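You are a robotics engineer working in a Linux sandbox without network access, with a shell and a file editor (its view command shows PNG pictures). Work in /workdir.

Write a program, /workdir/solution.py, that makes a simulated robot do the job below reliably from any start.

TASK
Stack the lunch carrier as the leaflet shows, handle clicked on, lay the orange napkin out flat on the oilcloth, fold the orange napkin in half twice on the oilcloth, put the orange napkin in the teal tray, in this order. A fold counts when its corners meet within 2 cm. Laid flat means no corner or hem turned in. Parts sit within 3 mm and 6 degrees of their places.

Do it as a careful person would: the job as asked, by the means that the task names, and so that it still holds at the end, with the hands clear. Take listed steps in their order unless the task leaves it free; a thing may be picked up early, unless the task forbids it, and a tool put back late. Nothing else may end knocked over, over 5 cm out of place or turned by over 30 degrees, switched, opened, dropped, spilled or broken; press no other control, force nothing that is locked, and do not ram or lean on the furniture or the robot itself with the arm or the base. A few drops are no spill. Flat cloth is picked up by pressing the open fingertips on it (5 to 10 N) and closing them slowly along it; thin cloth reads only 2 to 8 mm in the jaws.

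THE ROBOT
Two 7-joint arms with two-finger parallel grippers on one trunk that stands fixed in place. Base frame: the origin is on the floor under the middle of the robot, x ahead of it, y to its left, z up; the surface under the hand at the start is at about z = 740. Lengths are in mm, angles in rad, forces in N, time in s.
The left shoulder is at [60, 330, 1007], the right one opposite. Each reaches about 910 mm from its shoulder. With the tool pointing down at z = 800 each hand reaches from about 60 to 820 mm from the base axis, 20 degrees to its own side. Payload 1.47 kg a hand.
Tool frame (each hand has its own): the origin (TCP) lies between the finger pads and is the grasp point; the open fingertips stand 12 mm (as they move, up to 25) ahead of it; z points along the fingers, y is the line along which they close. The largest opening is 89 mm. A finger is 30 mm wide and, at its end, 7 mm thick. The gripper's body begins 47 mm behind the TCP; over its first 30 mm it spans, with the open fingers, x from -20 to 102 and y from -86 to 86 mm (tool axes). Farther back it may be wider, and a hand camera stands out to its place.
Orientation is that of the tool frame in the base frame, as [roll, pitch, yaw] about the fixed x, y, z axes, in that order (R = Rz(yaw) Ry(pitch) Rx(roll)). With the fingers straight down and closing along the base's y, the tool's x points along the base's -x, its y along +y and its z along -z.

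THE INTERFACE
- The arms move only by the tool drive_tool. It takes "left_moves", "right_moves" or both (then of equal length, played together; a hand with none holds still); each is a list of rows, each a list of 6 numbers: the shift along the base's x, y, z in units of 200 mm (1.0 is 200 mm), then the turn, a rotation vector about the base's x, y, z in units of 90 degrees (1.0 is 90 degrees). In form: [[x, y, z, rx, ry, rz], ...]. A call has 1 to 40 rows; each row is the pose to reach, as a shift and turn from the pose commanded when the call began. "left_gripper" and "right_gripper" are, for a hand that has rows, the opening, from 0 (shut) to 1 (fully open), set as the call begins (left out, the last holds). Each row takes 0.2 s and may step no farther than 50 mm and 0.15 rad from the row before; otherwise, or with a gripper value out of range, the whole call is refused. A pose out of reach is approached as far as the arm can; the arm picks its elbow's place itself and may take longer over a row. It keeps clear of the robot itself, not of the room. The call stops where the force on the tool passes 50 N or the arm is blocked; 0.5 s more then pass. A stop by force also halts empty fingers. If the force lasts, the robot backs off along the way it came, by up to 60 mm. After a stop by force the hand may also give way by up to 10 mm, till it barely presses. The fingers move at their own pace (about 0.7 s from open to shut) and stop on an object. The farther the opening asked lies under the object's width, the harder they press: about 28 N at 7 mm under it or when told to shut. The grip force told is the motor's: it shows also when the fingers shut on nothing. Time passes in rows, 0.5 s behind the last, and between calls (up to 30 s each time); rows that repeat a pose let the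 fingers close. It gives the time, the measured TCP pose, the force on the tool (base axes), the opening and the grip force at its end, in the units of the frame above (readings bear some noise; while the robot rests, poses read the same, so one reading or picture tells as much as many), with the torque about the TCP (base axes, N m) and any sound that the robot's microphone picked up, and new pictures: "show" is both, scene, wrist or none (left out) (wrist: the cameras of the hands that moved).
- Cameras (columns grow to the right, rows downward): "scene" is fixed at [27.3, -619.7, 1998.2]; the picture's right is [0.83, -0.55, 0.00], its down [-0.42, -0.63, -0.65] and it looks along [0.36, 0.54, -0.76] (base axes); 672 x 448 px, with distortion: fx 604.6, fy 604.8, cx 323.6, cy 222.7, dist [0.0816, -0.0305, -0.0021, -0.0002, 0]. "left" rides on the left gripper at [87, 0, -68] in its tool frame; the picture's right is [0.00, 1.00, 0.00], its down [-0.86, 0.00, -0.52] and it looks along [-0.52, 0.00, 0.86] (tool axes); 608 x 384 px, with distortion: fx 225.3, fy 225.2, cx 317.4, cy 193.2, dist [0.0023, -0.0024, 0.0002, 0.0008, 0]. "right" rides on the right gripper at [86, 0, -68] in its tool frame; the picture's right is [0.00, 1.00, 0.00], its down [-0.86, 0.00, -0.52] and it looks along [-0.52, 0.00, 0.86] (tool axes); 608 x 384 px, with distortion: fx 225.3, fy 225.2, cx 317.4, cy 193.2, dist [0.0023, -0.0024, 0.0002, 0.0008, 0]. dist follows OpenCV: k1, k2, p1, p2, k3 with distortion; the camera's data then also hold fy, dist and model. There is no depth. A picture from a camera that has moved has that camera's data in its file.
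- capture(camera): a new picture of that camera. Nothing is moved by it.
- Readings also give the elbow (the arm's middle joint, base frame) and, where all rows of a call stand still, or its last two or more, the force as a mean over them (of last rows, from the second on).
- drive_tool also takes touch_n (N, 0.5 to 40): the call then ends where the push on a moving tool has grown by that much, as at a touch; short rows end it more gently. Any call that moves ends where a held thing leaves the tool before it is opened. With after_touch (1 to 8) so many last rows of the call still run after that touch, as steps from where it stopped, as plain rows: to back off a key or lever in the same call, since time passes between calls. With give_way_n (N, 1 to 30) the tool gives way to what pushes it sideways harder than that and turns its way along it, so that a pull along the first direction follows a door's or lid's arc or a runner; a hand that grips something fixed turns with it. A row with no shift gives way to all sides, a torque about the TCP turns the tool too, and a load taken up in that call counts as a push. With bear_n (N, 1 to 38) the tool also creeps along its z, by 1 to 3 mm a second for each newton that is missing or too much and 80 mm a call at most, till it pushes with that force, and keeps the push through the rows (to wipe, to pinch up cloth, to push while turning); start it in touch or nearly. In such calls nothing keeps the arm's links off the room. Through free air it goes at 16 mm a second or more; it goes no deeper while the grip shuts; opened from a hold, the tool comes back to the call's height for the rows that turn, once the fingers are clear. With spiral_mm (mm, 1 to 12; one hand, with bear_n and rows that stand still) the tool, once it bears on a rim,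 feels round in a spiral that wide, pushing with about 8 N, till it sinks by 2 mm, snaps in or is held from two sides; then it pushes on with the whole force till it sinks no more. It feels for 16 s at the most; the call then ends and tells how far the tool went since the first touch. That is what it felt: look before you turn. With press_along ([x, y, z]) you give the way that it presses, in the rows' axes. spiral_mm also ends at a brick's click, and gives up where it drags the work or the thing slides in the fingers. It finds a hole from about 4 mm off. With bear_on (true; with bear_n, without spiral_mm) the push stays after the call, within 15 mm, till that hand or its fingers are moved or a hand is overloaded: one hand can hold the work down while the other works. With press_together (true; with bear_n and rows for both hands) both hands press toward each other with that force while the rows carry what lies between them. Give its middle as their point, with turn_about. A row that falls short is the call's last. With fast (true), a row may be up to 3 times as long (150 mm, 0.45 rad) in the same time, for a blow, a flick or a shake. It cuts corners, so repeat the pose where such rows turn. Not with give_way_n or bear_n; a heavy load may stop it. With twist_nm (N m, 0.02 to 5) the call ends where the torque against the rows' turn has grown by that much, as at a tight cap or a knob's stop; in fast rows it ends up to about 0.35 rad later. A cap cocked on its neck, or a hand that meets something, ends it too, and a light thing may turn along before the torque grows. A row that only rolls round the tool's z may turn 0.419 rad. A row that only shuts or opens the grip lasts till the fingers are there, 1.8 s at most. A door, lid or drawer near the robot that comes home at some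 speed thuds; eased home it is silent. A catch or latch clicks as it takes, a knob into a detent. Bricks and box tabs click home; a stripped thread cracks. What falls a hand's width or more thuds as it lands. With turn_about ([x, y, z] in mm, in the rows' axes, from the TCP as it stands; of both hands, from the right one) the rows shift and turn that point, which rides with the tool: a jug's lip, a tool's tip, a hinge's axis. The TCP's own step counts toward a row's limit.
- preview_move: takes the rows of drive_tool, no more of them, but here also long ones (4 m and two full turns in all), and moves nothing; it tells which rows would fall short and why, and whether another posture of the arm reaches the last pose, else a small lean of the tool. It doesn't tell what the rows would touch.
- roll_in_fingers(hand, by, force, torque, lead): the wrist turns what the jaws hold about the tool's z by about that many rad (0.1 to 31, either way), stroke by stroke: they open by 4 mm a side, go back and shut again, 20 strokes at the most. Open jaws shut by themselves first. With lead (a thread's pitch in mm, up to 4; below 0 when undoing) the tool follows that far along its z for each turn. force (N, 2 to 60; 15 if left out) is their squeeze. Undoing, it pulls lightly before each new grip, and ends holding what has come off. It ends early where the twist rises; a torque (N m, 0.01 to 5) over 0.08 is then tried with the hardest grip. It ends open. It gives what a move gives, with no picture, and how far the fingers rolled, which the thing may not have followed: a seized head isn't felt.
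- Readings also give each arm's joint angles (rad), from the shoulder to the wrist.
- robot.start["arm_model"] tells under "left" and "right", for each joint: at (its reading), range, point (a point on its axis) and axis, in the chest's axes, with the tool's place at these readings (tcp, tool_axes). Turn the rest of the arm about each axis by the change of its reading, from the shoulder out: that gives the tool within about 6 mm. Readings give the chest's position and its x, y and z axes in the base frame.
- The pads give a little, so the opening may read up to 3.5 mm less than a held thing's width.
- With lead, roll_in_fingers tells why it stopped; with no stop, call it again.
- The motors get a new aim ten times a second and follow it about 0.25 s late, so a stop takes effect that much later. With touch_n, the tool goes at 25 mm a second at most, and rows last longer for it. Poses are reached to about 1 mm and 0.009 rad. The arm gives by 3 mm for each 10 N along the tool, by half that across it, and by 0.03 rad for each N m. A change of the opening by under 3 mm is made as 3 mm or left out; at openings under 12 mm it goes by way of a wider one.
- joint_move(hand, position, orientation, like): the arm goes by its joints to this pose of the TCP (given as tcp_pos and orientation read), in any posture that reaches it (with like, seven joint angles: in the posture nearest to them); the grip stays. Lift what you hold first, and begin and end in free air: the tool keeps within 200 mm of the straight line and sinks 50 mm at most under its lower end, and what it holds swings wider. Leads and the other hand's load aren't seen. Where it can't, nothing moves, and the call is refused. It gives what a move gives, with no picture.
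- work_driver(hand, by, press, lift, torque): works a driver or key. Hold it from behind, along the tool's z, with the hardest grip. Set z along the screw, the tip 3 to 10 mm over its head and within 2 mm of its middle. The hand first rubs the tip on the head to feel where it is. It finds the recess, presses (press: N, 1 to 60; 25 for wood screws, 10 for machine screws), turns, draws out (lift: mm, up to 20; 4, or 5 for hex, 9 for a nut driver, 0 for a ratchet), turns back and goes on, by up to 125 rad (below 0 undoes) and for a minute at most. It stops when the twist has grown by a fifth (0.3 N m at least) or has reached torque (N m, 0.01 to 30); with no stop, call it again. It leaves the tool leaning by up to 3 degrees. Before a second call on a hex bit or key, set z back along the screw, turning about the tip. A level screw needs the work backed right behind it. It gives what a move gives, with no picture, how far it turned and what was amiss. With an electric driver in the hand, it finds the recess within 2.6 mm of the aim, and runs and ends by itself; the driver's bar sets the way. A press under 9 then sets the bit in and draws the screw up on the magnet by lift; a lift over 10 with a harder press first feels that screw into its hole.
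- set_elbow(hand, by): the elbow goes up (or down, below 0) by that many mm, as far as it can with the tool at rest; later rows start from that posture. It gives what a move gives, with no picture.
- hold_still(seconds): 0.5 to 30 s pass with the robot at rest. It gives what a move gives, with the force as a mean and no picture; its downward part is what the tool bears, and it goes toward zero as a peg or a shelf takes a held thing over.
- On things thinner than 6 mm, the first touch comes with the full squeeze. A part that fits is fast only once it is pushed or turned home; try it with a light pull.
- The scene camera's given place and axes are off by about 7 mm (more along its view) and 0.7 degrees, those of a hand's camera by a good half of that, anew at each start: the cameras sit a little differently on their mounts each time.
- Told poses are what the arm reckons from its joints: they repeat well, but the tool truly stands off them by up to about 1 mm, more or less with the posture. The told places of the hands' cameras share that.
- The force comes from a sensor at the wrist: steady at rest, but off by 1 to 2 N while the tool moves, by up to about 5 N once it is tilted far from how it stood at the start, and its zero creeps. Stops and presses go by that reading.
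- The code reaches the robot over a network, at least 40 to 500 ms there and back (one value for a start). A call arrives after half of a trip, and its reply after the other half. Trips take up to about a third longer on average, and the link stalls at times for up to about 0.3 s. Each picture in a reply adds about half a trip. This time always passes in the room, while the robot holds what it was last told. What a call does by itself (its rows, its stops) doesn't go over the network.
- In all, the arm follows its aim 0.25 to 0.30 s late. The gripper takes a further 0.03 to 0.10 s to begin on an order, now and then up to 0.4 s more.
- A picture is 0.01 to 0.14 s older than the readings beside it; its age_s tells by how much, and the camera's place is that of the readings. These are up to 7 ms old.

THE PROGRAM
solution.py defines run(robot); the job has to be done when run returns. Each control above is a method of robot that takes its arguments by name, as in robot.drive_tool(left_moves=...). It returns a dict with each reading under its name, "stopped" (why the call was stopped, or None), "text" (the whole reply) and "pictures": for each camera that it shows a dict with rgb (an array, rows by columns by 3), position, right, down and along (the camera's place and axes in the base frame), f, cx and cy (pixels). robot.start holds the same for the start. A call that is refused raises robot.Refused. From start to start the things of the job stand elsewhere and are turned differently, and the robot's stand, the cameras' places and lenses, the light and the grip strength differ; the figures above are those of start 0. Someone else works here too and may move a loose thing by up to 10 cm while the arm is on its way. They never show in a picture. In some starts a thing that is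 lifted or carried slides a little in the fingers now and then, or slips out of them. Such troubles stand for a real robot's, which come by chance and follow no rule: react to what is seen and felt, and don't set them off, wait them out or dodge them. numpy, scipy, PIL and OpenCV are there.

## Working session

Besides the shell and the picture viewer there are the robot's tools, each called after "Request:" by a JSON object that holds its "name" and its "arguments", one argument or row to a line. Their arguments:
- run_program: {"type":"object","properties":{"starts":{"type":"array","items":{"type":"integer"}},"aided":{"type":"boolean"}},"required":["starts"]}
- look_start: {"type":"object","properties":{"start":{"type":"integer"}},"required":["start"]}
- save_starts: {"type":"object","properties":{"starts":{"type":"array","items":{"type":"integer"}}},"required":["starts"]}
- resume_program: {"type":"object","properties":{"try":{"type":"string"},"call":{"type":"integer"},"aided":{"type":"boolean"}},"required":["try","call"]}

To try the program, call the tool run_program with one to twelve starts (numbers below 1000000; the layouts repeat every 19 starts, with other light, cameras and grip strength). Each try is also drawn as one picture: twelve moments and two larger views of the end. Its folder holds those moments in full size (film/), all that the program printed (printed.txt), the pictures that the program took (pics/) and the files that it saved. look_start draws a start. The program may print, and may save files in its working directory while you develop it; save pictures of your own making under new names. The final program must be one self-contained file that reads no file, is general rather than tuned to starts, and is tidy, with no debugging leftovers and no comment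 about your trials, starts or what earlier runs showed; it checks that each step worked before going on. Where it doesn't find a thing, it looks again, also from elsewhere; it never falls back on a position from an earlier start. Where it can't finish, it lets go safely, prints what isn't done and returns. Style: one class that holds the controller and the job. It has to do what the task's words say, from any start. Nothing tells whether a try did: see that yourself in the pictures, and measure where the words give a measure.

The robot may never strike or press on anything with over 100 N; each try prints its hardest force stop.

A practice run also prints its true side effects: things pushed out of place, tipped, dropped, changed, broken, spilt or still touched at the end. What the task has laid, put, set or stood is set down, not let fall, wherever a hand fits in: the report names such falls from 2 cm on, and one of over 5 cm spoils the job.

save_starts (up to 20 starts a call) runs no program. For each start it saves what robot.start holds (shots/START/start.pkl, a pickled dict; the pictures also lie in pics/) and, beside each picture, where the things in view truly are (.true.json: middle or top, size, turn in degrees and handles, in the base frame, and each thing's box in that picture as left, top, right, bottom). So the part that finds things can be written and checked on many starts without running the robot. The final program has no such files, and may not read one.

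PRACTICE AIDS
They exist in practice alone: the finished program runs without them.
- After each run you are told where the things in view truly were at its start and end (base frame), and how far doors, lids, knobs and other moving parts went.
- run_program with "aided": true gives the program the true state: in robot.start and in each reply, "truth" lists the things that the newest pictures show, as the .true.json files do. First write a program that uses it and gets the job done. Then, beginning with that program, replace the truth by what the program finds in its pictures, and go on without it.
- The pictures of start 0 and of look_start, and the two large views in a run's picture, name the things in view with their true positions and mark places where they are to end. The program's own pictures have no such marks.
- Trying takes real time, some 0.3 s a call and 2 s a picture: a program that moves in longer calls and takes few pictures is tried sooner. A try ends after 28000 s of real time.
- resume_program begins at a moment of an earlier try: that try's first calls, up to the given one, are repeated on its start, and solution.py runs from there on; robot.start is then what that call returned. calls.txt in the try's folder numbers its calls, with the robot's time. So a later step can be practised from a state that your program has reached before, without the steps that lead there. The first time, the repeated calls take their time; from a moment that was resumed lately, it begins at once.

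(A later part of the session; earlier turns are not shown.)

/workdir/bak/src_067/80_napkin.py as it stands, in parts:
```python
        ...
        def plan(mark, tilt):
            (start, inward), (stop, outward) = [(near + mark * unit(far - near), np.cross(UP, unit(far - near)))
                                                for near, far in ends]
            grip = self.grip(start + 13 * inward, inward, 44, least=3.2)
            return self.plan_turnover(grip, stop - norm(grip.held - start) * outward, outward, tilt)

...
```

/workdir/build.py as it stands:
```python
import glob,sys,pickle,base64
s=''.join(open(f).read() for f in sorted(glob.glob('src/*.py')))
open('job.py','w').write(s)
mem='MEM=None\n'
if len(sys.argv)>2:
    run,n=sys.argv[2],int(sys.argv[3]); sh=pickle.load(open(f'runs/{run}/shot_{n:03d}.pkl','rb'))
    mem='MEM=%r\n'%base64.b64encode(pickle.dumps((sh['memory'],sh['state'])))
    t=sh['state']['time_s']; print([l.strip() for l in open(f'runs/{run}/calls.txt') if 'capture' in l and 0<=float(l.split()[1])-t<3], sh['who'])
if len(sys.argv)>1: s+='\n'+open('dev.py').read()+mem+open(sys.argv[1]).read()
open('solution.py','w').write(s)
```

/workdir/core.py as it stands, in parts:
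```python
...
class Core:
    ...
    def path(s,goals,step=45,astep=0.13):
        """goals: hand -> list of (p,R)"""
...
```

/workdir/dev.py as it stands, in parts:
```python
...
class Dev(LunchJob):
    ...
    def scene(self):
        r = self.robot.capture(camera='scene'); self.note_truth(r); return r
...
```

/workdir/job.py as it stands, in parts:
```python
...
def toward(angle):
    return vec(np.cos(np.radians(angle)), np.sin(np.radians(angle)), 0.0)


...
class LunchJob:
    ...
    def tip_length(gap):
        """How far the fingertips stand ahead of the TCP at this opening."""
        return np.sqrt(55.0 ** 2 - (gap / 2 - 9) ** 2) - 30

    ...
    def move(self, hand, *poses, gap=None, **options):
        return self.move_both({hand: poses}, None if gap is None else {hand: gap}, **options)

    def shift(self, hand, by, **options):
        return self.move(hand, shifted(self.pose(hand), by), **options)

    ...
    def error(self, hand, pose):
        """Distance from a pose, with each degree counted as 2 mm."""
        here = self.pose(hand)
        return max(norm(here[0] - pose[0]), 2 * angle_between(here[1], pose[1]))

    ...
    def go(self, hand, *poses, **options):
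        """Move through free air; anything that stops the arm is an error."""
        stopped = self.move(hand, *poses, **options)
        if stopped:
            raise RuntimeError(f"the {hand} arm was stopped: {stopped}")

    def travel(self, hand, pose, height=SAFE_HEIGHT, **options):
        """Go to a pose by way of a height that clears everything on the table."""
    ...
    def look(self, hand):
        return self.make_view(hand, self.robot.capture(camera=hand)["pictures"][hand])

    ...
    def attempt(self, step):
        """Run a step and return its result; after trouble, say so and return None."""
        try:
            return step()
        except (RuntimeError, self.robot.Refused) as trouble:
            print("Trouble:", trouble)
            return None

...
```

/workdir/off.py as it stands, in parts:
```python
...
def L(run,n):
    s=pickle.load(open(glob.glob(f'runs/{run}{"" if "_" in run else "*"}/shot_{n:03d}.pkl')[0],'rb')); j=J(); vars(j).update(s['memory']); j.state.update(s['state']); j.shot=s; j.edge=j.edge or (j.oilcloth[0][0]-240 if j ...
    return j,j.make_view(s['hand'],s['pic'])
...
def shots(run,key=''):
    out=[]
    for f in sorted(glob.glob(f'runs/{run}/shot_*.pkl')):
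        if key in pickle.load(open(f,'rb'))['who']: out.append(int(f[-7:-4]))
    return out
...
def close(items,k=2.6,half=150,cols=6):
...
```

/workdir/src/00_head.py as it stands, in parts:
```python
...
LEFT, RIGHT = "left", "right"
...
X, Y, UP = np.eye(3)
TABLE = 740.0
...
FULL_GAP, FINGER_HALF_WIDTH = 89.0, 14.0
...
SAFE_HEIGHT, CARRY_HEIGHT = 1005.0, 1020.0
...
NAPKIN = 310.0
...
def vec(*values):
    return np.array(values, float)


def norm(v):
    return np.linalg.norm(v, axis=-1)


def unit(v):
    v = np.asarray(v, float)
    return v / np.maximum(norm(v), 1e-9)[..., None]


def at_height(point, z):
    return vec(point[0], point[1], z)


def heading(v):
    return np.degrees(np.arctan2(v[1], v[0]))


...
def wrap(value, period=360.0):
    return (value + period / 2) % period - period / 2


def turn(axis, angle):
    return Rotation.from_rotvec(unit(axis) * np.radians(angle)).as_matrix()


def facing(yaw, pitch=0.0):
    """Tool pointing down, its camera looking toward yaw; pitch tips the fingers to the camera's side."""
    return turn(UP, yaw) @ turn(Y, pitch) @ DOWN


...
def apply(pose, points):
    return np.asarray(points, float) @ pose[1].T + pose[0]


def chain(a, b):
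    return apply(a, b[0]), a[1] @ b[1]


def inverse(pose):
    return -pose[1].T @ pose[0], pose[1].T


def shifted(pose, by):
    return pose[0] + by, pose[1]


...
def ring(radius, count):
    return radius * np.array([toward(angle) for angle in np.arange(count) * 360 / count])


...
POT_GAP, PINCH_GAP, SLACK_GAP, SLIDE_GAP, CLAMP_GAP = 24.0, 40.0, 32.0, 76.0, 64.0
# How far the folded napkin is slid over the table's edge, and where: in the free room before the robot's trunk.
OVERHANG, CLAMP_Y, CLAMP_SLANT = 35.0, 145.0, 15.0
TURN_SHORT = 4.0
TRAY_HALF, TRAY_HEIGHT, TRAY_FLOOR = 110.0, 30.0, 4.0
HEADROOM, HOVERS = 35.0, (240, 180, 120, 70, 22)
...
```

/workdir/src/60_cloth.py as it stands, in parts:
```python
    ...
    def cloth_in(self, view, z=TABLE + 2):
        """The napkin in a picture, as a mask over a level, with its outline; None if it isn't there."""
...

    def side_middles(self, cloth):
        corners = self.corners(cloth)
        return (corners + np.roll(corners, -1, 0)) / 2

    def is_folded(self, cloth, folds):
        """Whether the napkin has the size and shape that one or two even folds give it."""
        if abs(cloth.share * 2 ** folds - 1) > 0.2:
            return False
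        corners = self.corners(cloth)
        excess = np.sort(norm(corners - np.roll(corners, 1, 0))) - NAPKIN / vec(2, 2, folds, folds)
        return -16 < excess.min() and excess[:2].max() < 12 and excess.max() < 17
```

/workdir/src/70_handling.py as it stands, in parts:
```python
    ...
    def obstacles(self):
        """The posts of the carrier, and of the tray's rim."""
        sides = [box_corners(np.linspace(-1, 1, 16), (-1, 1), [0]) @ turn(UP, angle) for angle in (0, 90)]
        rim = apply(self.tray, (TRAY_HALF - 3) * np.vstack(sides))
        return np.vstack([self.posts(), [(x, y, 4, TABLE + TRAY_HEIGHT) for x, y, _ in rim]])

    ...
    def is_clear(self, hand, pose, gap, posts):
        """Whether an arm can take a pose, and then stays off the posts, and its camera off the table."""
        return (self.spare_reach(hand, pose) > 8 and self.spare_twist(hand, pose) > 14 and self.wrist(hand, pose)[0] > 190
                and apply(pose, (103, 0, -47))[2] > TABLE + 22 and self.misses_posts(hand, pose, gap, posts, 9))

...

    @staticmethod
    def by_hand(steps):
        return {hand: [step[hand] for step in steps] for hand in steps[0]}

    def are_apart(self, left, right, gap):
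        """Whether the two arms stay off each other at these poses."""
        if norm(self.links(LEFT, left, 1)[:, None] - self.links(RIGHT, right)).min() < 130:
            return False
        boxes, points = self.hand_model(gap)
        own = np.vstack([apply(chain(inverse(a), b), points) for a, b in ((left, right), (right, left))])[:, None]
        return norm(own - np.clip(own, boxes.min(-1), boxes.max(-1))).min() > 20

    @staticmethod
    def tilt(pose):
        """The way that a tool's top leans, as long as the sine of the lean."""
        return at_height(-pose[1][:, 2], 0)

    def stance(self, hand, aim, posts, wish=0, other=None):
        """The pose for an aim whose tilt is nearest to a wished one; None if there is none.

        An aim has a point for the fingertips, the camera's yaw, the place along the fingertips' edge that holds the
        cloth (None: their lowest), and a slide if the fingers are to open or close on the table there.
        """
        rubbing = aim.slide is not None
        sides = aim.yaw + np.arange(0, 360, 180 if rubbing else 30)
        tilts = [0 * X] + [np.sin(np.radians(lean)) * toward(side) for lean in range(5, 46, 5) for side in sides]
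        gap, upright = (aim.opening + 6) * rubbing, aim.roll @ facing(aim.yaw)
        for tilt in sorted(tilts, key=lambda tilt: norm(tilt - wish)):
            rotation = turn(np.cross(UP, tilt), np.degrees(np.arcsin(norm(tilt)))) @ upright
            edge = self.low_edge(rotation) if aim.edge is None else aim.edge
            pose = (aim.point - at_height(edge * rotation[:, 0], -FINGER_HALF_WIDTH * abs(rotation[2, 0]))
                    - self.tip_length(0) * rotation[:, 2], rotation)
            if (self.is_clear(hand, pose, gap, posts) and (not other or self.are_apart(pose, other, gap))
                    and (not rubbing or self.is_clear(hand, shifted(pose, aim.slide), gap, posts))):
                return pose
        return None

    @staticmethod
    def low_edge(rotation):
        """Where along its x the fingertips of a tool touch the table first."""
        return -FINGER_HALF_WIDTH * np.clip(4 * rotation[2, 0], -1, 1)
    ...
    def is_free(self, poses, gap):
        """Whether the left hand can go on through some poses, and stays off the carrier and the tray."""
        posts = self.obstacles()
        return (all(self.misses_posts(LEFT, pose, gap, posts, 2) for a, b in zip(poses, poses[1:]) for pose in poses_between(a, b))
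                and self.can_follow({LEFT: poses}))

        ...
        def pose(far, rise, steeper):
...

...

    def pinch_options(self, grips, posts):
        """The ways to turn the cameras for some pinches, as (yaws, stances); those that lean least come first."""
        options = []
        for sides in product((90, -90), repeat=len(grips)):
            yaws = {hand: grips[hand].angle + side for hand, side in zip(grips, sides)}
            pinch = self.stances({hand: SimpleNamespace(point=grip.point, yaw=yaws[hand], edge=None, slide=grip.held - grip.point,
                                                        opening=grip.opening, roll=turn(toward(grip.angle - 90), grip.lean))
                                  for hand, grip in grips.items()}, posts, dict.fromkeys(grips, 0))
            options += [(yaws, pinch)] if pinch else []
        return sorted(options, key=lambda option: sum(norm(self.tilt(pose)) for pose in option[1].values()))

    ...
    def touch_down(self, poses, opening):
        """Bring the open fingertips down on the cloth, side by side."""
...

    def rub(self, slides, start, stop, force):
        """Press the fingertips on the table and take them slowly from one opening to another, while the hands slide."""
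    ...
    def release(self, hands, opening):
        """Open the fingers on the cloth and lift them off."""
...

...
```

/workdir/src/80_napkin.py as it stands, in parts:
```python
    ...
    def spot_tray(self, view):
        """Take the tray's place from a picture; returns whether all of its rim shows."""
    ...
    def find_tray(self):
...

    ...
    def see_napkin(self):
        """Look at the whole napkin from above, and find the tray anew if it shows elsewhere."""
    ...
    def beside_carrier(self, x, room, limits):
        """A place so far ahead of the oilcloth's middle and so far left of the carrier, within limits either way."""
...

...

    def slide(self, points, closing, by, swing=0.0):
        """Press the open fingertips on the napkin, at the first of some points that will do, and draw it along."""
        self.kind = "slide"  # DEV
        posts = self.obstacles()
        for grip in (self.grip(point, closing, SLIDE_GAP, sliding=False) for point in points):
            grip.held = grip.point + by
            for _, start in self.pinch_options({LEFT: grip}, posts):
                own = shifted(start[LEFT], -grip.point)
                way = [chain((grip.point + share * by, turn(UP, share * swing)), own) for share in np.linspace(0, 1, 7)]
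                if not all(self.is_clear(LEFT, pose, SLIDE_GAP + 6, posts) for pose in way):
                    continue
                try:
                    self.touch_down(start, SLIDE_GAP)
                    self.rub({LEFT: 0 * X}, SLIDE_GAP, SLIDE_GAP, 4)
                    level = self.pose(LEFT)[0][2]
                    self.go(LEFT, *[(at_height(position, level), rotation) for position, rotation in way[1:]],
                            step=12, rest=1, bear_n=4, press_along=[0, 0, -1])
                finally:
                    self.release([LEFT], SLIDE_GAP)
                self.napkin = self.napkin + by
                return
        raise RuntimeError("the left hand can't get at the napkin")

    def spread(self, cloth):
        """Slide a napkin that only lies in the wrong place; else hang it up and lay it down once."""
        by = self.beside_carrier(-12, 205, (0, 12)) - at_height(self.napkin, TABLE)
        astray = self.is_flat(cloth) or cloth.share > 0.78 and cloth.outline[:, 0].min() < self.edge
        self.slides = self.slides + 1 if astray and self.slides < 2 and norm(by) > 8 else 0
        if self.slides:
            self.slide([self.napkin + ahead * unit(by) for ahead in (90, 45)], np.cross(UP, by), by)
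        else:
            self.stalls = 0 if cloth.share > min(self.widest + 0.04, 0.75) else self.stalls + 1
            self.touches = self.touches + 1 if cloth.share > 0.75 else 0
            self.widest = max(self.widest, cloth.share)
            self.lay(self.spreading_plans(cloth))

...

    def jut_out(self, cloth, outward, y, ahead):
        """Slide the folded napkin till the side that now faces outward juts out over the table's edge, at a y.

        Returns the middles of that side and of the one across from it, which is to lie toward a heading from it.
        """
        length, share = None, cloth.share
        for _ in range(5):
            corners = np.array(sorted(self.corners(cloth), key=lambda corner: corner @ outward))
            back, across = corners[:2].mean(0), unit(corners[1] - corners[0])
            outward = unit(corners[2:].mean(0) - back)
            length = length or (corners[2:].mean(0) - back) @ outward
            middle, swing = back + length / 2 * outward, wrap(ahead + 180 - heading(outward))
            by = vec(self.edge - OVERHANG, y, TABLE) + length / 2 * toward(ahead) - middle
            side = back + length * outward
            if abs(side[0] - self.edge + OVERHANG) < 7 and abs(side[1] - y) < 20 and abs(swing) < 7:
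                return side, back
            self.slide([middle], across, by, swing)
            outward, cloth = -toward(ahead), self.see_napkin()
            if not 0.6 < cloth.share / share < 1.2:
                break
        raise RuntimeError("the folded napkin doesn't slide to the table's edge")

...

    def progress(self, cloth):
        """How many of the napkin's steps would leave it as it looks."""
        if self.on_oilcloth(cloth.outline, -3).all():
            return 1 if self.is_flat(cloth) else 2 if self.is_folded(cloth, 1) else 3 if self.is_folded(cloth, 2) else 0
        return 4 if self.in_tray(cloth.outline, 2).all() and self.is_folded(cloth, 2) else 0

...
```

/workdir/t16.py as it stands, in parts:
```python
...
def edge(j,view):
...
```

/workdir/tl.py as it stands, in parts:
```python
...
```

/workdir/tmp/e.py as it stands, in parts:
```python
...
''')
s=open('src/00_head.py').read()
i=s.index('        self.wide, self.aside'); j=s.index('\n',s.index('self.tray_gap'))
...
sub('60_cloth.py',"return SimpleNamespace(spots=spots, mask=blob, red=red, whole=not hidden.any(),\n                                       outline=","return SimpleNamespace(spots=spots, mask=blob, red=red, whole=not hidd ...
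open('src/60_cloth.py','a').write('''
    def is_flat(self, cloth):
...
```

```bash
cd /workdir && cp -r src bak/src_068 && python - <<'EOF'
import re
def sub(f,a,b,new):
    s=open(f).read(); i=s.index(a); k=s.index(b,i); open(f,'w').write(s[:i]+new+s[k:])
sub('src/00_head.py','# How far the folded napkin is slid','TRAY_HALF, TRAY_HEIGHT','''# How far the folded napkin is slid over the table's edge, and how far from its side the fingertips press for that.
OVERHANG, PRESS_DEPTH = 31.0, 58.0
# Where along the table's edge the left arm has most room between its shoulder and the trunk.
CLAMP_Y = 160.0
''')
sub('src/70_handling.py','    @staticmethod\n    def leaning','    def pinch_options','''    @staticmethod
    def leaning(ahead, lean, slant):
        """Tool that points down and ahead with one finger under the other, and to the left in the plane of its pads."""
        return turn(UP, ahead) @ turn(Y, -lean) @ turn(X, slant) @ facing(90)

    def at_finger(self, tip, rotation, gap):
        """The tool pose that puts the tip of the lower finger at a point."""
        return tip - rotation @ (0, -np.sign(rotation[2, 1]) * gap / 2, self.tip_length(gap)), rotation

    def plan_clamp(self, y):
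        """How the left hand brings its lower finger up under a side of the napkin that juts out over the table's edge.

        The plan has the poses, the place of the fingertip, and how deep the jaws then hold the cloth.
        """
        for lean, slant in product((55, 48), (0, 8, 15, 20, 25)):
            rotation = self.leaning(0, lean, slant)
            tip = vec(self.edge - 3, y, TABLE + 1.5) - FINGER_HALF_WIDTH * rotation[:, 0] * (1, 0, 1)
            poses = [self.at_finger(tip + (far, 0, rise), rotation, CLAMP_GAP)
                     for far, rise in ((-10, 100), (-36, 22), (-36, -30), (0, -32), (0, 0))]
            if self.is_free(poses, CLAMP_GAP):
                return SimpleNamespace(poses=poses, tip=tip, lean=lean, slant=slant, depth=OVERHANG + tip[0] - self.edge)
        raise RuntimeError("the left hand can't get under the napkin")

    def plan_turnover(self, clamp, far_end):
        """Poses that lead the clamped end of the napkin over in an arc, and down on its far end."""
        stop, swing = apply(far_end, (clamp.depth, 0, 14)), heading(-far_end[1][:, 0])
        for tilt in (45, 38, 30, 22):
            arc = [self.at_finger(clamp.tip + np.sin(np.pi / 2 * share) ** 2 * (stop - clamp.tip) + 85 * np.sin(np.pi * share) * UP,
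                                  self.leaning(share * swing, clamp.lean - share * (clamp.lean + tilt), clamp.slant), 0)
                   for share in np.linspace(0, 1, 13)[1:]]
            if self.is_free(arc + self.letting_go(stop, arc[-1][1])[-2:], PINCH_GAP):
                return stop, arc
        raise RuntimeError("the left hand can't turn the napkin over")

    def letting_go(self, tip, rotation):
        """Poses that draw the open hand's lower finger out from under the cloth that it held."""
        back = unit(self.tilt((tip, rotation)) * X + 0 * Y) if False else unit(at_height(rotation[:, 1] * -np.sign(rotation[2, 1]), 0))
        return [self.at_finger(tip + far * back + rise * UP, rotation, PINCH_GAP) for far, rise in ((0, 0), (26, 4), (36, 60))]

    def plan_tray_lay(self, clamp):
        """Poses that draw the hanging napkin's lower end over the tray's far rim and lay it down, and the fingertip's place."""
        sides = sorted(ring(1, 4) @ self.tray[1].T, key=lambda side: -side @ X)
        for along, lean, far in product(sides[:3], (40, 30, 20), (165, 135)):
            stop = self.tray[0] + (clamp.depth + 3 - NAPKIN / 4) * along + (TRAY_FLOOR + 14) * UP
            poses = [self.at_finger(stop + ahead * along + rise * UP, self.leaning(heading(along), lean, clamp.slant), 0)
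                     for ahead, rise in ((far, 185), (far, 133), (0, 0))]
            if self.is_free(poses, 0) and self.is_free(self.letting_go(stop, poses[-1][1]), PINCH_GAP):
                return stop, poses
        raise RuntimeError("the left hand can't get at the tray")

''')
s=open('src/70_handling.py').read()
s=s.replace("unit(self.tilt((tip, rotation)) * X + 0 * Y) if False else unit(at_height(rotation[:, 1] * -np.sign(rotation[2, 1]), 0))","unit(at_height(-np.sign(rotation[2, 1]) * rotation[:, 1], 0))")
open('src/70_handling.py','w').write(s)
sub('src/60_cloth.py','    def side_middles','    def is_folded','''    def side(self, cloth, outward):
        """The middle of the folded napkin's side that faces about outward, as a pose with its x into the cloth."""
        squares = self.squares(cloth)
        if len(squares) < 8:
            raise RuntimeError("the folded napkin's plaid doesn't show")
        for _ in range(2):
            outer = sorted(squares, key=lambda square: -square[0] @ outward)[:8]
            outward = turn(UP, np.median([wrap(square[1] - heading(outward), 90) for square in outer])) @ outward
        frame = at_height(np.mean([square[0] for square in outer], 0), TABLE), turn(UP, heading(-outward))
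        along, across, _ = apply(inverse(frame), cloth.outline).T
        flanks = [np.median(across[(abs(along) < 30) & (sense * across > 0)]) for sense in (1, -1)]
        return chain(frame, (vec(np.median(along[(abs(across) < 35) & (along < 0)]), np.mean(flanks), 0), np.eye(3)))

''')
sub('src/80_napkin.py','    def slide(self','    def spread(self','''    def slide(self, points, closing, by, swing=0.0, pivot=None):
        """Press the open fingertips on the napkin, at the first of some points that will do, and draw it along.

        The cloth swings about a pivot, or about the fingers, while that point is shifted.
        """
        self.kind = "slide"  # DEV
        posts = self.obstacles()
        for grip in (self.grip(point, closing, SLIDE_GAP, sliding=False) for point in points):
            centre = grip.point if pivot is None else pivot
            for yaw, lean in product((grip.angle + 90, grip.angle - 90), (0, 15, -15, 30, -30)):
                rotation = facing(yaw, lean)
                own = (grip.point - centre - self.tip_length(SLIDE_GAP) * rotation[:, 2]
                       + FINGER_HALF_WIDTH * abs(rotation[2, 0]) * UP, rotation)
                way = [chain((centre + share * by, turn(UP, share * swing)), own) for share in np.linspace(0, 1, 14)]
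                if not all(self.is_clear(LEFT, pose, SLIDE_GAP + 6, posts) for pose in way):
                    continue
                try:
                    self.touch_down({LEFT: way[0]}, SLIDE_GAP)
                    self.rub({LEFT: 0 * X}, SLIDE_GAP, SLIDE_GAP, 4)
                    level = self.pose(LEFT)[0][2]
                    self.go(LEFT, *[(at_height(position, level), rotation) for position, rotation in way[1:]],
                            step=14, rest=1, bear_n=4, press_along=[0, 0, -1])
                finally:
                    self.release([LEFT], SLIDE_GAP)
                self.napkin = centre + by + turn(UP, swing) @ (self.napkin - centre)
                return
        raise RuntimeError("the left hand can't get at the napkin")

''')
sub('src/80_napkin.py','    def jut_out','    def progress','''    def line_up_strip(self, cloth, y):
        """Swing the halved napkin's ends round in turn, till it points at a place of the table's edge.

        Each end is drawn round the other, which keeps the cloth from buckling. Returns the near end.
        """
        goal = vec(self.edge + 38 + PRESS_DEPTH, y, TABLE)
        for _ in range(6):
            lengthwise = np.linalg.svd(cloth.outline - cloth.outline.mean(0), full_matrices=False)[2][0]
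            ends = [self.side(cloth, sense * np.sign(lengthwise @ (X + Y)) * lengthwise) for sense in (-1, 1)]
            near, far = (apply(end, PRESS_DEPTH * X) for end in ends)
            if norm(near - goal) > 35:
                swing = wrap(heading(far - goal) - heading(far - near))
                self.slide([near], ends[0][1][:, 1], (norm(far - goal) - norm(far - near)) * unit(goal - far), swing, far)
            elif abs(heading(far - near)) > 6:
                self.slide([far], ends[1][1][:, 1], 4 * X, -heading(far - near), near)
            else:
                return ends[0]
            cloth = self.see_napkin()
        raise RuntimeError("the halved napkin can't be turned toward the table's edge")

    def jut_out(self, side, y):
        """Draw a side of the folded napkin out over the table's edge, square to it, and plan how to clamp it there."""
        point = apply(side, PRESS_DEPTH * X)
        self.slide([point], side[1][:, 1], vec(self.edge - OVERHANG + PRESS_DEPTH, y, TABLE) - point, -heading(side[1][:, 0]))
        cloth = self.see_napkin()
        self.travel(LEFT, (vec(self.edge + 110, y, SAFE_HEIGHT), facing(105)), gap=CLAMP_GAP)
        return cloth, self.plan_clamp(self.side(cloth, -X)[0][1])

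    def clamp(self, plan):
        """Take the jutting side of the napkin by its faces; the lower finger stays where it is as the jaws shut."""
        self.go(LEFT, *plan.poses[:2])
        if not self.move(LEFT, *plan.poses[2:], step=10, rest=1) and self.error(LEFT, plan.poses[-1]) < 5:
            for gap in (44, 26, 12, 0):
                self.move(LEFT, self.at_finger(plan.tip, plan.poses[-1][1], gap), gap=gap, rest=1)
            if 0.9 < self.gap(LEFT) < 14:
                return
        self.move(LEFT, plan.poses[-1], gap=CLAMP_GAP, rest=2)
        self.go(LEFT, *plan.poses[1::-1], step=20)
        raise RuntimeError("the fingers didn't get hold of the napkin's side")

    def unclamp(self, tip, rotation):
        """Open the jaws over the lower finger, and draw that out from under the cloth."""
        for gap in (14, 27, PINCH_GAP):
            self.go(LEFT, self.at_finger(tip, rotation, gap), gap=gap, rest=1)
        self.go(LEFT, *self.letting_go(tip, rotation)[1:], step=10)

    def fold_second(self, cloth):
        """Take both layers of the halved napkin by one end, and lay that over on the other end."""
        y = max(self.beside_carrier(0, 110, (-95, 0))[1], CLAMP_Y)
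        cloth, clamp = self.jut_out(self.line_up_strip(cloth, y), y)
        far_end = self.side(cloth, X)
        stop, arc = self.plan_turnover(clamp, far_end)
        self.clamp(clamp)
        self.napkin = apply(far_end, NAPKIN / 4 * X)
        try:
            self.go(LEFT, *arc, step=18, rest=1)
            self.unclamp(stop, arc[-1][1])
        finally:
            self.release([LEFT], PINCH_GAP)

    def lay_in_tray(self, clamp):
        """Carry the hanging napkin to the tray, look where that stands now, and lay the napkin in it."""
        start = self.pose(LEFT)
        beside = vec(start[0][0] + 40, self.tray[0][1] - 150, SAFE_HEIGHT), start[1]
        try:
            self.go(LEFT, beside, (at_height(self.tray[0] - 130 * X, SAFE_HEIGHT), start[1]), step=35, rest=2)
            if not self.spot_tray(self.look(LEFT)):
                self.find_tray()
            stop, poses = self.plan_tray_lay(clamp)
        except RuntimeError:
            self.napkin = at_height(beside[0], TABLE)
            self.move(LEFT, beside, *[(self.napkin + (x, 0, z), start[1]) for x, z in ((90, 160), (-30, 45))], step=25)
            self.release([LEFT], PINCH_GAP)
            raise
        self.napkin = self.tray[0]
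        try:
            self.go(LEFT, *poses[:2], step=30, rest=3)
            self.go(LEFT, poses[2], step=15, rest=1)
            self.unclamp(stop, poses[2][1])
        finally:
            self.release([LEFT], PINCH_GAP)

    def put_in_tray(self, cloth):
        """Take the folded napkin by the side where all its layers end, so that they can't shift, and carry it off."""
        side = self.side(cloth, X)
        middle, swing = apply(side, NAPKIN / 4 * X), -heading(side[1][:, 0]) % 360
        self.slide([middle], side[1][:, 0], vec(self.edge + 115, CLAMP_Y + 20, TABLE) - middle, swing)
        _, clamp = self.jut_out(self.side(self.see_napkin(), -X), CLAMP_Y)
        self.clamp(clamp)
        self.go(LEFT, shifted(self.pose(LEFT), (40, 0, 90)),
                (at_height(clamp.tip + 80 * X, TABLE + 225), self.leaning(0, 20, clamp.slant)), step=30)
        self.lay_in_tray(clamp)

''')
EOF
cat > x_d1.py <<'EOF'
def run(robot):
    j=Dev(robot)
    def cs(O):
        j.scene(); t=j.T['orange napkin']; c=np.array(t['own_corners']); return str((c-O).round().astype(int).tolist()).replace(', ',','),'d',sorted(int(norm(a-b)) for a,b in combinations(c,2)),t['top_z'],t['lies_open'],j.gap(LEFT)
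    sl=j.slide
    def slide(*a): sl(*a); print('slid',a[2],round(a[3]),*cs(vec(j.edge,0,TABLE)))
    j.slide=slide; cl=j.clamp
    def clamp(p): cl(p); print('clamped %.0f'%p.depth,p.lean,p.slant,p.tip,*cs(p.tip)); j.look(LEFT)
    j.clamp=clamp
    j.attempt(lambda:j.fold_second(j.see_napkin())); print('FOLD',*cs(j.oilcloth[0]))
    c=j.see_napkin(); print(j.progress(c))
    j.attempt(lambda:j.put_in_tray(c)); print('TRAY',*cs(j.tray[0]),j.T['lunch tray']['top'])
    print(j.progress(j.see_napkin()))
EOF
python - <<'EOF'
import sys; sys.path.insert(0,'/workdir')
from off import *
for n,o in ((0,-Y),(0,Y),(1,-X),(1,X),(4,X),(5,-X)):
    j,v=L('068_start59',n); c=j.cloth_in(v); p=j.side(c,o); print(n,p[0],heading(p[1][:,0]))
EOF
python build.py x_d1.py 067_start59 53
```

```text
0 [501.93 183.98 740.  ] 89.9022052176297
0 [513.11 493.62 740.  ] -94.42738771438599
1 [301.   161.47 740.  ] 33.728446960449226
1 [563.52 284.27 740.  ] -163.2912883758545
4 [563.13 276.87 740.  ] -167.39439630508423
5 [292.96 208.9  740.  ] 14.890993118286133
['354 560.8 s capture'] see_napkin/look_down/look_at
```

Request:
{"name": "resume_program", "arguments": {
  "try": "067_start59",
  "call": 354,
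  "aided": true
}}

```text
start 59: the program ran to its end; ended at 727 s after 103 calls; force stops 0; side effects: none; picture: runs/070_start59/film.png
truly, at the start (base frame, mm): lunch carrier middle [544.0, 35.0, 835.0], turned -94.0 degrees; red lunch pot middle [380.0, 101.0, 767.0], turned -84.0 degrees; yellow lunch pot middle [699.0, 38.0, 767.0], turned -87.0 degrees; carrier lid middle [480.0, -123.0, 754.0], turned -91.0 degrees; lunch spoon middle [637.0, -163.0, 746.0], turned 90.0 degrees; carrier handle middle [698.0, -118.0, 755.0], turned 1.0 degrees; orange napkin middle [401.0, 645.0, 765.0], its own corners [[435.0, 631.0, 740.0], [373.0, 534.0, 741.0], [441.0, 580.0, 765.0], [362.0, 763.0, 744.0]], 18% lying open; oilcloth top [540.0, 320.0, 740.0], turned -90.0 degrees; lunch tray top [690.0, 640.0, 744.0], turned -90.0 degrees; white stave middle [568.0, -423.0, 814.0], turned -90.0 degrees; blue stave middle [568.0, -345.0, 814.0], turned -90.0 degrees; red stave middle [614.0, -423.0, 814.0], turned -90.0 degrees; white stave middle [614.0, -345.0, 814.0], turned -90.0 degrees; red stave middle [568.0, -267.0, 814.0], turned -90.0 degrees; tension hoop middle [444.0, -333.0, 748.0], turned -60.0 degrees; blue stave middle [660.0, -423.0, 814.0], turned -90.0 degrees
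truly, at the end (base frame, mm): lunch carrier middle [545.0, 35.0, 835.0], turned -92.0 degrees; red lunch pot middle [561.0, 36.0, 815.0], turned -92.0 degrees; yellow lunch pot middle [562.0, 36.0, 863.0], turned -92.0 degrees; carrier lid middle [562.0, 37.0, 898.0], turned 18.0 degrees; lunch spoon middle [482.0, 38.0, 819.0], turned -92.0 degrees; carrier handle middle [562.0, 35.0, 932.0], turned 88.0 degrees; orange napkin middle [716.0, 637.0, 757.0], its own corners [[616.0, 568.0, 749.0], [743.0, 572.0, 747.0], [698.0, 565.0, 746.0], [661.0, 620.0, 745.0]], 24% lying open; oilcloth top [540.0, 320.0, 740.0], turned -90.0 degrees; lunch tray top [690.0, 640.0, 744.0], turned -90.0 degrees; white stave middle [568.0, -423.0, 814.0], turned -90.0 degrees; blue stave middle [568.0, -345.0, 814.0], turned -90.0 degrees; tension hoop middle [444.0, -333.0, 748.0], turned -60.0 degrees; drum base middle [544.0, -595.0, 840.0], turned -90.0 degrees; white stave middle [614.0, -345.0, 814.0], turned -90.0 degrees; red stave middle [568.0, -267.0, 814.0], turned -90.0 degrees; red stave middle [660.0, -345.0, 814.0], turned -90.0 degrees
slid [-19.  -34.1   0. ] -27 [[151,489,9],[3,218,5],[5,215,1],[151,490,1]] d [5, 8, 308, 309, 310, 311] 749.0 0.51 79.9
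slid [4. 0. 0.] -62 [[355,305,9],[44,301,5],[42,296,1],[355,305,1]] d [6, 8, 311, 311, 313, 313] 749.0 0.5 79.7
slid [-77.9   5.7   0. ] -3 [[281,304,9],[-13,307,-22],[-8,303,-28],[281,305,1]] d [8, 8, 290, 291, 294, 295] 749.0 0.46 79.9
FOLD [[40,-17,9],[-254,-14,-22],[-249,-18,-28],[40,-16,1]] d [8, 8, 290, 291, 294, 295] 749.0 0.46 64.5
0
slid [-91.1 -50.2   0. ] 179 [[34,117,8],[56,67,6],[53,57,1],[34,116,1]] d [7, 11, 53, 54, 61, 63] 784.0 0.31 79.9
slid [-68.9  -4.9   0. ] 15 [[-22,108,-1],[9,58,5],[9,46,1],[-20,107,-7]] d [6, 12, 58, 59, 68, 69] 780.0 0.34 79.7
clamped 24 55 20 [291.5 182.  744.2] [[-15,-74,5],[16,-124,1],[16,-136,-3],[-15,-73,-2]] d [7, 12, 58, 59, 69, 70] 779.0 0.34 2.4
TRAY [[-75,-72,9],[52,-68,7],[7,-75,6],[-30,-20,5]] d [45, 66, 68, 82, 95, 127] 798.0 0.24 44.0 [690.0, 640.0, 744.0]
0
```

```bash
cd /workdir && W=330 ./lg 070_start59 600 640 | tail -32; python -c "
from off import *
r='070_start59'
close([(r,n) for n in shots(r,'see_napkin')][:4],k=1.9,half=200,cols=4)
"
```

```text
[602] release/follow_steps l 10 [598.6 231.9 1003.8] F [-0.3 0.4 0.3] gap 79.7
[604] look_at/travel l 8 [403.3 231.2 1098.5] F [-0.2 0.3 0.2] gap 0.0
[604] LOOK 002 left see_napkin/look_down/look_at
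[608] touch_down/follow_steps l 12 [402.6 224.5 776.9] F [-0.2 0.1 0.2] gap 75.9
[609] slide/touch_down l 3 [402.8 225. 758.7] F [0.1 0.6 1.1] gap 75.9 {'touch_n': 3} STOP the force on the tool changed by as much as was asked; the
[610] rub/press l 2 [403. 224.9 758.3] F [-1.7 0.8 4.9] gap 76.4 {'bear_n': 4, 'press_along': [0, 0, -1]}
[611] rub/press l 2 [403. 225. 758.5] F [-1. 1. 3.7] gap 75.9 {'bear_n': 4, 'press_along': [0, 0, -1]}
[615] slide/slide l 14 [325.8 229.9 758.5] F [0.8 0.1 3.6] gap 76.4 {'bear_n': 4, 'press_along': [0, 0, -1]}
[616] release/follow_steps l 2 [325.5 229.9 757.3] F [-0.5 1. 1.5] gap 80.5
[618] release/follow_steps l 10 [325.5 229.7 1003.6] F [-0.5 0.3 0.1] gap 79.9
[620] look_at/travel l 6 [328.4 226.1 1099. ] F [-0.4 0.1 -0.1] gap 0.0
[620] LOOK 003 left see_napkin/look_down/look_at
[624] jut_out/travel l 15 [408.6 230.7 1003.5] F [-0.3 0.4 0.5] gap 64.5
[624] preview False slide left hand would fall short: row 8, 9, 10, 11, 12, 13, 14, 15, 16 (row 8: joint 4 at its end (1 is at the shoulder); short by 16.0 mm and 0.087 rad; no clear posture reaches the last pose from here; it does with the tool turned by [0.0, 0.262, 0.0] rad about the base axes)
[624] preview False slide left hand would fall short: row 7, 8, 9, 10, 11, 12, 13, 14, 15 (row 7: joint 4 at its end (1 is at the shoulder); short by 5.0 mm and 0.035 rad; another posture of the arm reaches the last pose)
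[624] preview False slide left hand would fall short: row 10, 11, 12, 13, 14, 15 (row 10: the arm would meet the robot's body; short by 25.0 mm and 0.0 rad; another posture of the arm reaches the last pose)
[624] TROUBLE the left hand can't turn the napkin over
[629] look_at/travel l 16 [345.8 228.1 1098.1] F [0. -0.1 0.2] gap 0.0
[629] LOOK 004 left see_napkin/look_down/look_at
[635] touch_down/follow_steps l 24 [504.4 230.5 776.7] F [-0.4 0.2 0.2] gap 75.6
[637] slide/touch_down l 3 [505.1 230.8 758.8] F [-0.4 0.5 1.7] gap 75.9 {'touch_n': 3} STOP the force on the tool changed by as much as was asked; the
[638] rub/press l 2 [504.8 230.4 758.5] F [-0.6 0.8 4.4] gap 76.4 {'bear_n': 4, 'press_along': [0, 0, -1]}
[639] rub/press l 2 [504.8 230.4 758.6] F [-0.4 0.7 3.3] gap 75.9 {'bear_n': 4, 'press_along': [0, 0, -1]}
```

View /workdir/tmp/a.png

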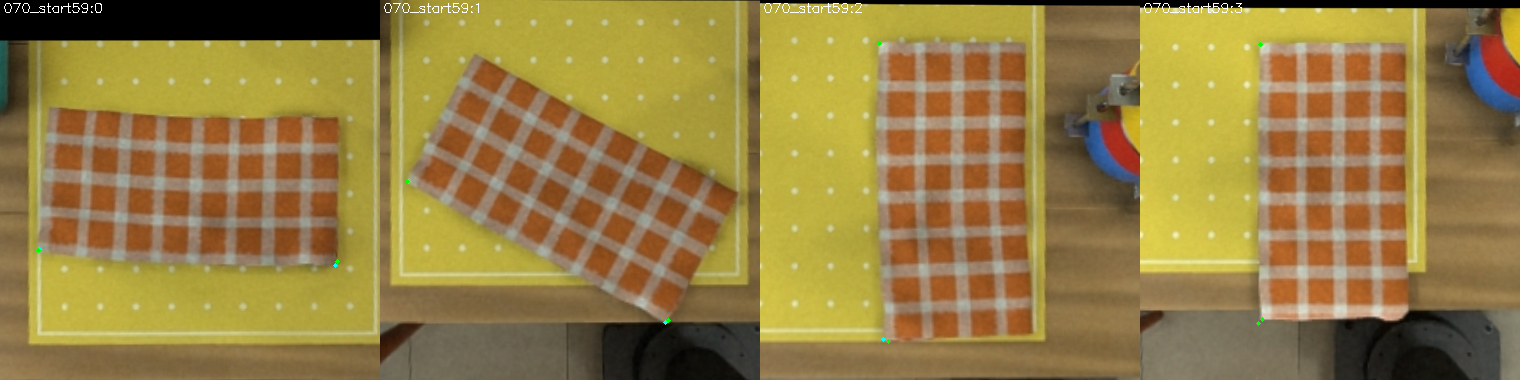

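```bash
cd /workdir && cat > x_d2.py <<'EOF'
def run(robot):
    j=Dev(robot)
    def cs():
        j.scene(); t=j.T['orange napkin']; c=np.array(t['own_corners']); return str((c[1:3]-(300,0,TABLE)).round().astype(int).tolist()).replace(', ',',')
    side=j.line_up_strip(j.see_napkin(),230)
    point=apply(side,PRESS_DEPTH*X)
    rel=j.release
    def release(*a):
        print('at',cs(),j.pose(LEFT)[0])
        for k in range(7):
            j.shift(LEFT,-4*X,bear_n=4,press_along=[0,0,-1],rest=2); print(cs(),j.pose(LEFT)[0])
        for k in range(3):
            j.shift(LEFT,8*X,bear_n=4,press_along=[0,0,-1],rest=2); print('back',cs(),j.pose(LEFT)[0])
        j.shift(LEFT,50*X,bear_n=4,press_along=[0,0,-1],rest=2,step=12); print('back',cs(),j.pose(LEFT)[0])
        rel(*a)
    j.release=release
    j.slide([point],side[1][:,1],vec(j.edge-4+PRESS_DEPTH,230,TABLE)-point,-heading(side[1][:,0]))
    j.release=rel
    c=j.see_napkin(); near=j.side(c,-X); far=j.side(c,X)
    a,b=apply(near,58*X),apply(far,58*X)
    j.slide([b],Y,0*X,40,a)
    c=j.see_napkin(); near=j.side(c,-toward(40)); a=apply(near,70*X); corner=apply(near,77*Y); print('corner',corner,cs())
    j.release=release
    j.slide([a],near[1][:,1],(j.edge-14-corner[0])*X,0)
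    j.see_napkin()
EOF
python build.py x_d2.py 067_start59 53
```

```text
['354 560.8 s capture'] see_napkin/look_down/look_at
```

Request:
{"name": "resume_program", "arguments": {
  "try": "067_start59",
  "call": 354,
  "aided": true
}}

```text
start 59: the program ran to its end; ended at 691 s after 100 calls; force stops 0; side effects: none; picture: runs/071_start59/film.png
truly, at the start (base frame, mm): lunch carrier middle [544.0, 35.0, 835.0], turned -94.0 degrees; red lunch pot middle [380.0, 101.0, 767.0], turned -84.0 degrees; yellow lunch pot middle [699.0, 38.0, 767.0], turned -87.0 degrees; carrier lid middle [480.0, -123.0, 754.0], turned -91.0 degrees; lunch spoon middle [637.0, -163.0, 746.0], turned 90.0 degrees; carrier handle middle [698.0, -118.0, 755.0], turned 1.0 degrees; orange napkin middle [401.0, 645.0, 765.0], its own corners [[435.0, 631.0, 740.0], [373.0, 534.0, 741.0], [441.0, 580.0, 765.0], [362.0, 763.0, 744.0]], 18% lying open; oilcloth top [540.0, 320.0, 740.0], turned -90.0 degrees; lunch tray top [690.0, 640.0, 744.0], turned -90.0 degrees; white stave middle [568.0, -423.0, 814.0], turned -90.0 degrees; blue stave middle [568.0, -345.0, 814.0], turned -90.0 degrees; red stave middle [614.0, -423.0, 814.0], turned -90.0 degrees; white stave middle [614.0, -345.0, 814.0], turned -90.0 degrees; red stave middle [568.0, -267.0, 814.0], turned -90.0 degrees; tension hoop middle [444.0, -333.0, 748.0], turned -60.0 degrees; blue stave middle [660.0, -423.0, 814.0], turned -90.0 degrees
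truly, at the end (base frame, mm): lunch carrier middle [545.0, 35.0, 835.0], turned -92.0 degrees; red lunch pot middle [561.0, 36.0, 815.0], turned -92.0 degrees; yellow lunch pot middle [562.0, 36.0, 863.0], turned -92.0 degrees; carrier lid middle [562.0, 37.0, 898.0], turned 18.0 degrees; lunch spoon middle [482.0, 38.0, 819.0], turned -92.0 degrees; carrier handle middle [562.0, 35.0, 932.0], turned 88.0 degrees; orange napkin middle [471.0, 284.0, 743.0], its own corners [[544.0, 425.0, 749.0], [324.0, 288.0, 745.0], [326.0, 285.0, 741.0], [543.0, 425.0, 741.0]], 46% lying open; oilcloth top [540.0, 320.0, 740.0], turned -90.0 degrees; lunch tray top [690.0, 640.0, 744.0], turned -90.0 degrees; white stave middle [568.0, -423.0, 814.0], turned -90.0 degrees; blue stave middle [568.0, -345.0, 814.0], turned -90.0 degrees; tension hoop middle [444.0, -333.0, 748.0], turned -60.0 degrees; drum base middle [544.0, -595.0, 840.0], turned -90.0 degrees; blue stave middle [660.0, -423.0, 814.0], turned -90.0 degrees; red stave middle [568.0, -267.0, 814.0], turned -90.0 degrees; red stave middle [660.0, -345.0, 814.0], turned -90.0 degrees
at [[-2,310,5],[-4,305,0]] [352.7 230.  758.3]
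[[-5,310,5],[-8,305,0]] [349.1 230.3 758.5]
[[-10,310,0],[-9,304,-8]] [345.2 230.6 758.1]
[[-12,310,-3],[-9,304,-12]] [341.5 230.7 758.1]
[[-16,310,-5],[-12,303,-14]] [337.6 231.1 758.4]
[[-20,311,-7],[-15,304,-15]] [333.4 231.3 758.4]
[[-22,311,-10],[-17,304,-18]] [329.8 231.1 758.4]
[[-16,311,-21],[-9,306,-27]] [325.9 230.9 758.4]
back [[-20,311,-8],[-16,304,-17]] [333.3 231.6 758.5]
back [[-13,311,-3],[-10,304,-13]] [341.4 231.7 758.4]
back [[-6,311,6],[-9,306,-1]] [349.7 231.7 758.5]
back [[44,311,7],[41,306,1]] [399.3 232.2 758.6]
corner [309.5 301.2 740. ] [[15,304,8],[14,299,1]]
at [[-20,288,-3],[-19,284,-8]] [371.7 242.8 759. ]
[[-21,288,-5],[-19,284,-10]] [369.1 243.1 758.8]
[[-24,288,-8],[-21,285,-13]] [365.6 242.8 758.5]
[[-26,287,-12],[-23,284,-17]] [362.3 242.5 758.8]
[[-26,287,-17],[-22,284,-22]] [359.2 242.6 758.5]
[[-26,287,-19],[-22,285,-25]] [356.4 242.7 758.6]
[[-24,287,-25],[-18,283,-31]] [353.5 243.1 758.8]
[[-26,287,-27],[-19,284,-33]] [350.4 243.3 758.6]
back [[-24,287,-20],[-20,282,-28]] [357.9 243.2 758.6]
back [[-25,288,-9],[-25,283,-15]] [364.8 243.6 758.9]
back [[-18,288,-9],[-15,283,-16]] [372.5 244.  758.9]
back [[28,289,4],[26,285,1]] [421.7 244.5 759.1]
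```

```bash
cd /workdir && sed -i 's/^OVERHANG, PRESS_DEPTH = 31.0, 58.0/OVERHANG, PRESS_DEPTH = 23.0, 58.0/' src/00_head.py && sed -i 's/((-10, 100), (-36, 22), (-36, -30), (0, -32), (0, 0))/((-10, 100), (-27, 22), (-27, -22), (0, -27), (0, 0))/' src/70_handling.py && sed -i 's/self.beside_carrier(0, 110, (-95, 0))\[1\]/self.beside_carrier(0, 128, (-95, 0))[1]/' src/80_napkin.py && python build.py x_d1.py 067_start59 53
```

```text
['354 560.8 s capture'] see_napkin/look_down/look_at
```

Request:
{"name": "resume_program", "arguments": {
  "try": "067_start59",
  "call": 354,
  "aided": true
}}

```text
start 59: the program ran to its end; ended at 726 s after 103 calls; force stops 0; side effects: none; picture: runs/072_start59/film.png
truly, at the start (base frame, mm): lunch carrier middle [544.0, 35.0, 835.0], turned -94.0 degrees; red lunch pot middle [380.0, 101.0, 767.0], turned -84.0 degrees; yellow lunch pot middle [699.0, 38.0, 767.0], turned -87.0 degrees; carrier lid middle [480.0, -123.0, 754.0], turned -91.0 degrees; lunch spoon middle [637.0, -163.0, 746.0], turned 90.0 degrees; carrier handle middle [698.0, -118.0, 755.0], turned 1.0 degrees; orange napkin middle [401.0, 645.0, 765.0], its own corners [[435.0, 631.0, 740.0], [373.0, 534.0, 741.0], [441.0, 580.0, 765.0], [362.0, 763.0, 744.0]], 18% lying open; oilcloth top [540.0, 320.0, 740.0], turned -90.0 degrees; lunch tray top [690.0, 640.0, 744.0], turned -90.0 degrees; white stave middle [568.0, -423.0, 814.0], turned -90.0 degrees; blue stave middle [568.0, -345.0, 814.0], turned -90.0 degrees; red stave middle [614.0, -423.0, 814.0], turned -90.0 degrees; white stave middle [614.0, -345.0, 814.0], turned -90.0 degrees; red stave middle [568.0, -267.0, 814.0], turned -90.0 degrees; tension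 hoop middle [444.0, -333.0, 748.0], turned -60.0 degrees; blue stave middle [660.0, -423.0, 814.0], turned -90.0 degrees
truly, at the end (base frame, mm): lunch carrier middle [545.0, 35.0, 835.0], turned -92.0 degrees; red lunch pot middle [561.0, 36.0, 815.0], turned -92.0 degrees; yellow lunch pot middle [562.0, 36.0, 863.0], turned -92.0 degrees; carrier lid middle [562.0, 37.0, 898.0], turned 18.0 degrees; lunch spoon middle [482.0, 38.0, 819.0], turned -92.0 degrees; carrier handle middle [562.0, 35.0, 932.0], turned 88.0 degrees; orange napkin middle [690.0, 634.0, 755.0], its own corners [[626.0, 585.0, 755.0], [614.0, 578.0, 746.0], [594.0, 586.0, 751.0], [626.0, 582.0, 754.0]], 20% lying open; oilcloth top [540.0, 320.0, 740.0], turned -90.0 degrees; lunch tray top [690.0, 640.0, 744.0], turned -90.0 degrees; white stave middle [568.0, -423.0, 814.0], turned -90.0 degrees; blue stave middle [568.0, -345.0, 814.0], turned -90.0 degrees; tension hoop middle [444.0, -333.0, 748.0], turned -60.0 degrees; drum base middle [544.0, -595.0, 840.0], turned -90.0 degrees; white stave middle [614.0, -345.0, 814.0], turned -90.0 degrees; red stave middle [568.0, -267.0, 814.0], turned -90.0 degrees; red stave middle [660.0, -345.0, 814.0], turned -90.0 degrees
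slid [-12.3 -20.1   0. ] -30 [[157,504,9],[2,240,5],[5,236,1],[157,505,1]] d [6, 8, 306, 307, 308, 308] 749.0 0.51 80.5
slid [4. 0. 0.] -60 [[354,324,9],[44,318,5],[42,314,1],[354,325,1]] d [6, 8, 310, 310, 312, 312] 749.0 0.5 79.9
slid [-69.    4.6   0. ] -4 [[291,317,9],[-17,327,-7],[-12,322,-16],[292,318,1]] d [8, 11, 304, 304, 308, 309] 749.0 0.5 80.5
FOLD [[50,-4,9],[-258,6,-7],[-253,1,-16],[51,-3,1]] d [8, 11, 304, 304, 308, 309] 749.0 0.5 64.5
0
slid [-99.3 -64.8   0. ] 181 [[30,119,8],[46,68,4],[43,60,1],[29,116,1]] d [7, 9, 51, 53, 57, 60] 777.0 0.32 79.9
slid [-57.6  -5.5   0. ] 19 [[-12,105,5],[19,53,6],[19,45,1],[-11,103,0]] d [5, 9, 58, 60, 65, 67] 776.0 0.33 79.7
clamped 18 55 8 [293.8 166.5 742.6] [[-6,-62,7],[23,-114,3],[23,-122,-2],[-7,-63,2]] d [5, 9, 59, 59, 66, 67] 776.0 0.33 2.4
TRAY [[-61,-55,15],[-73,-62,6],[-93,-54,11],[-61,-58,14]] d [3, 14, 16, 22, 32, 32] 789.0 0.2 44.0 [690.0, 640.0, 744.0]
0
```

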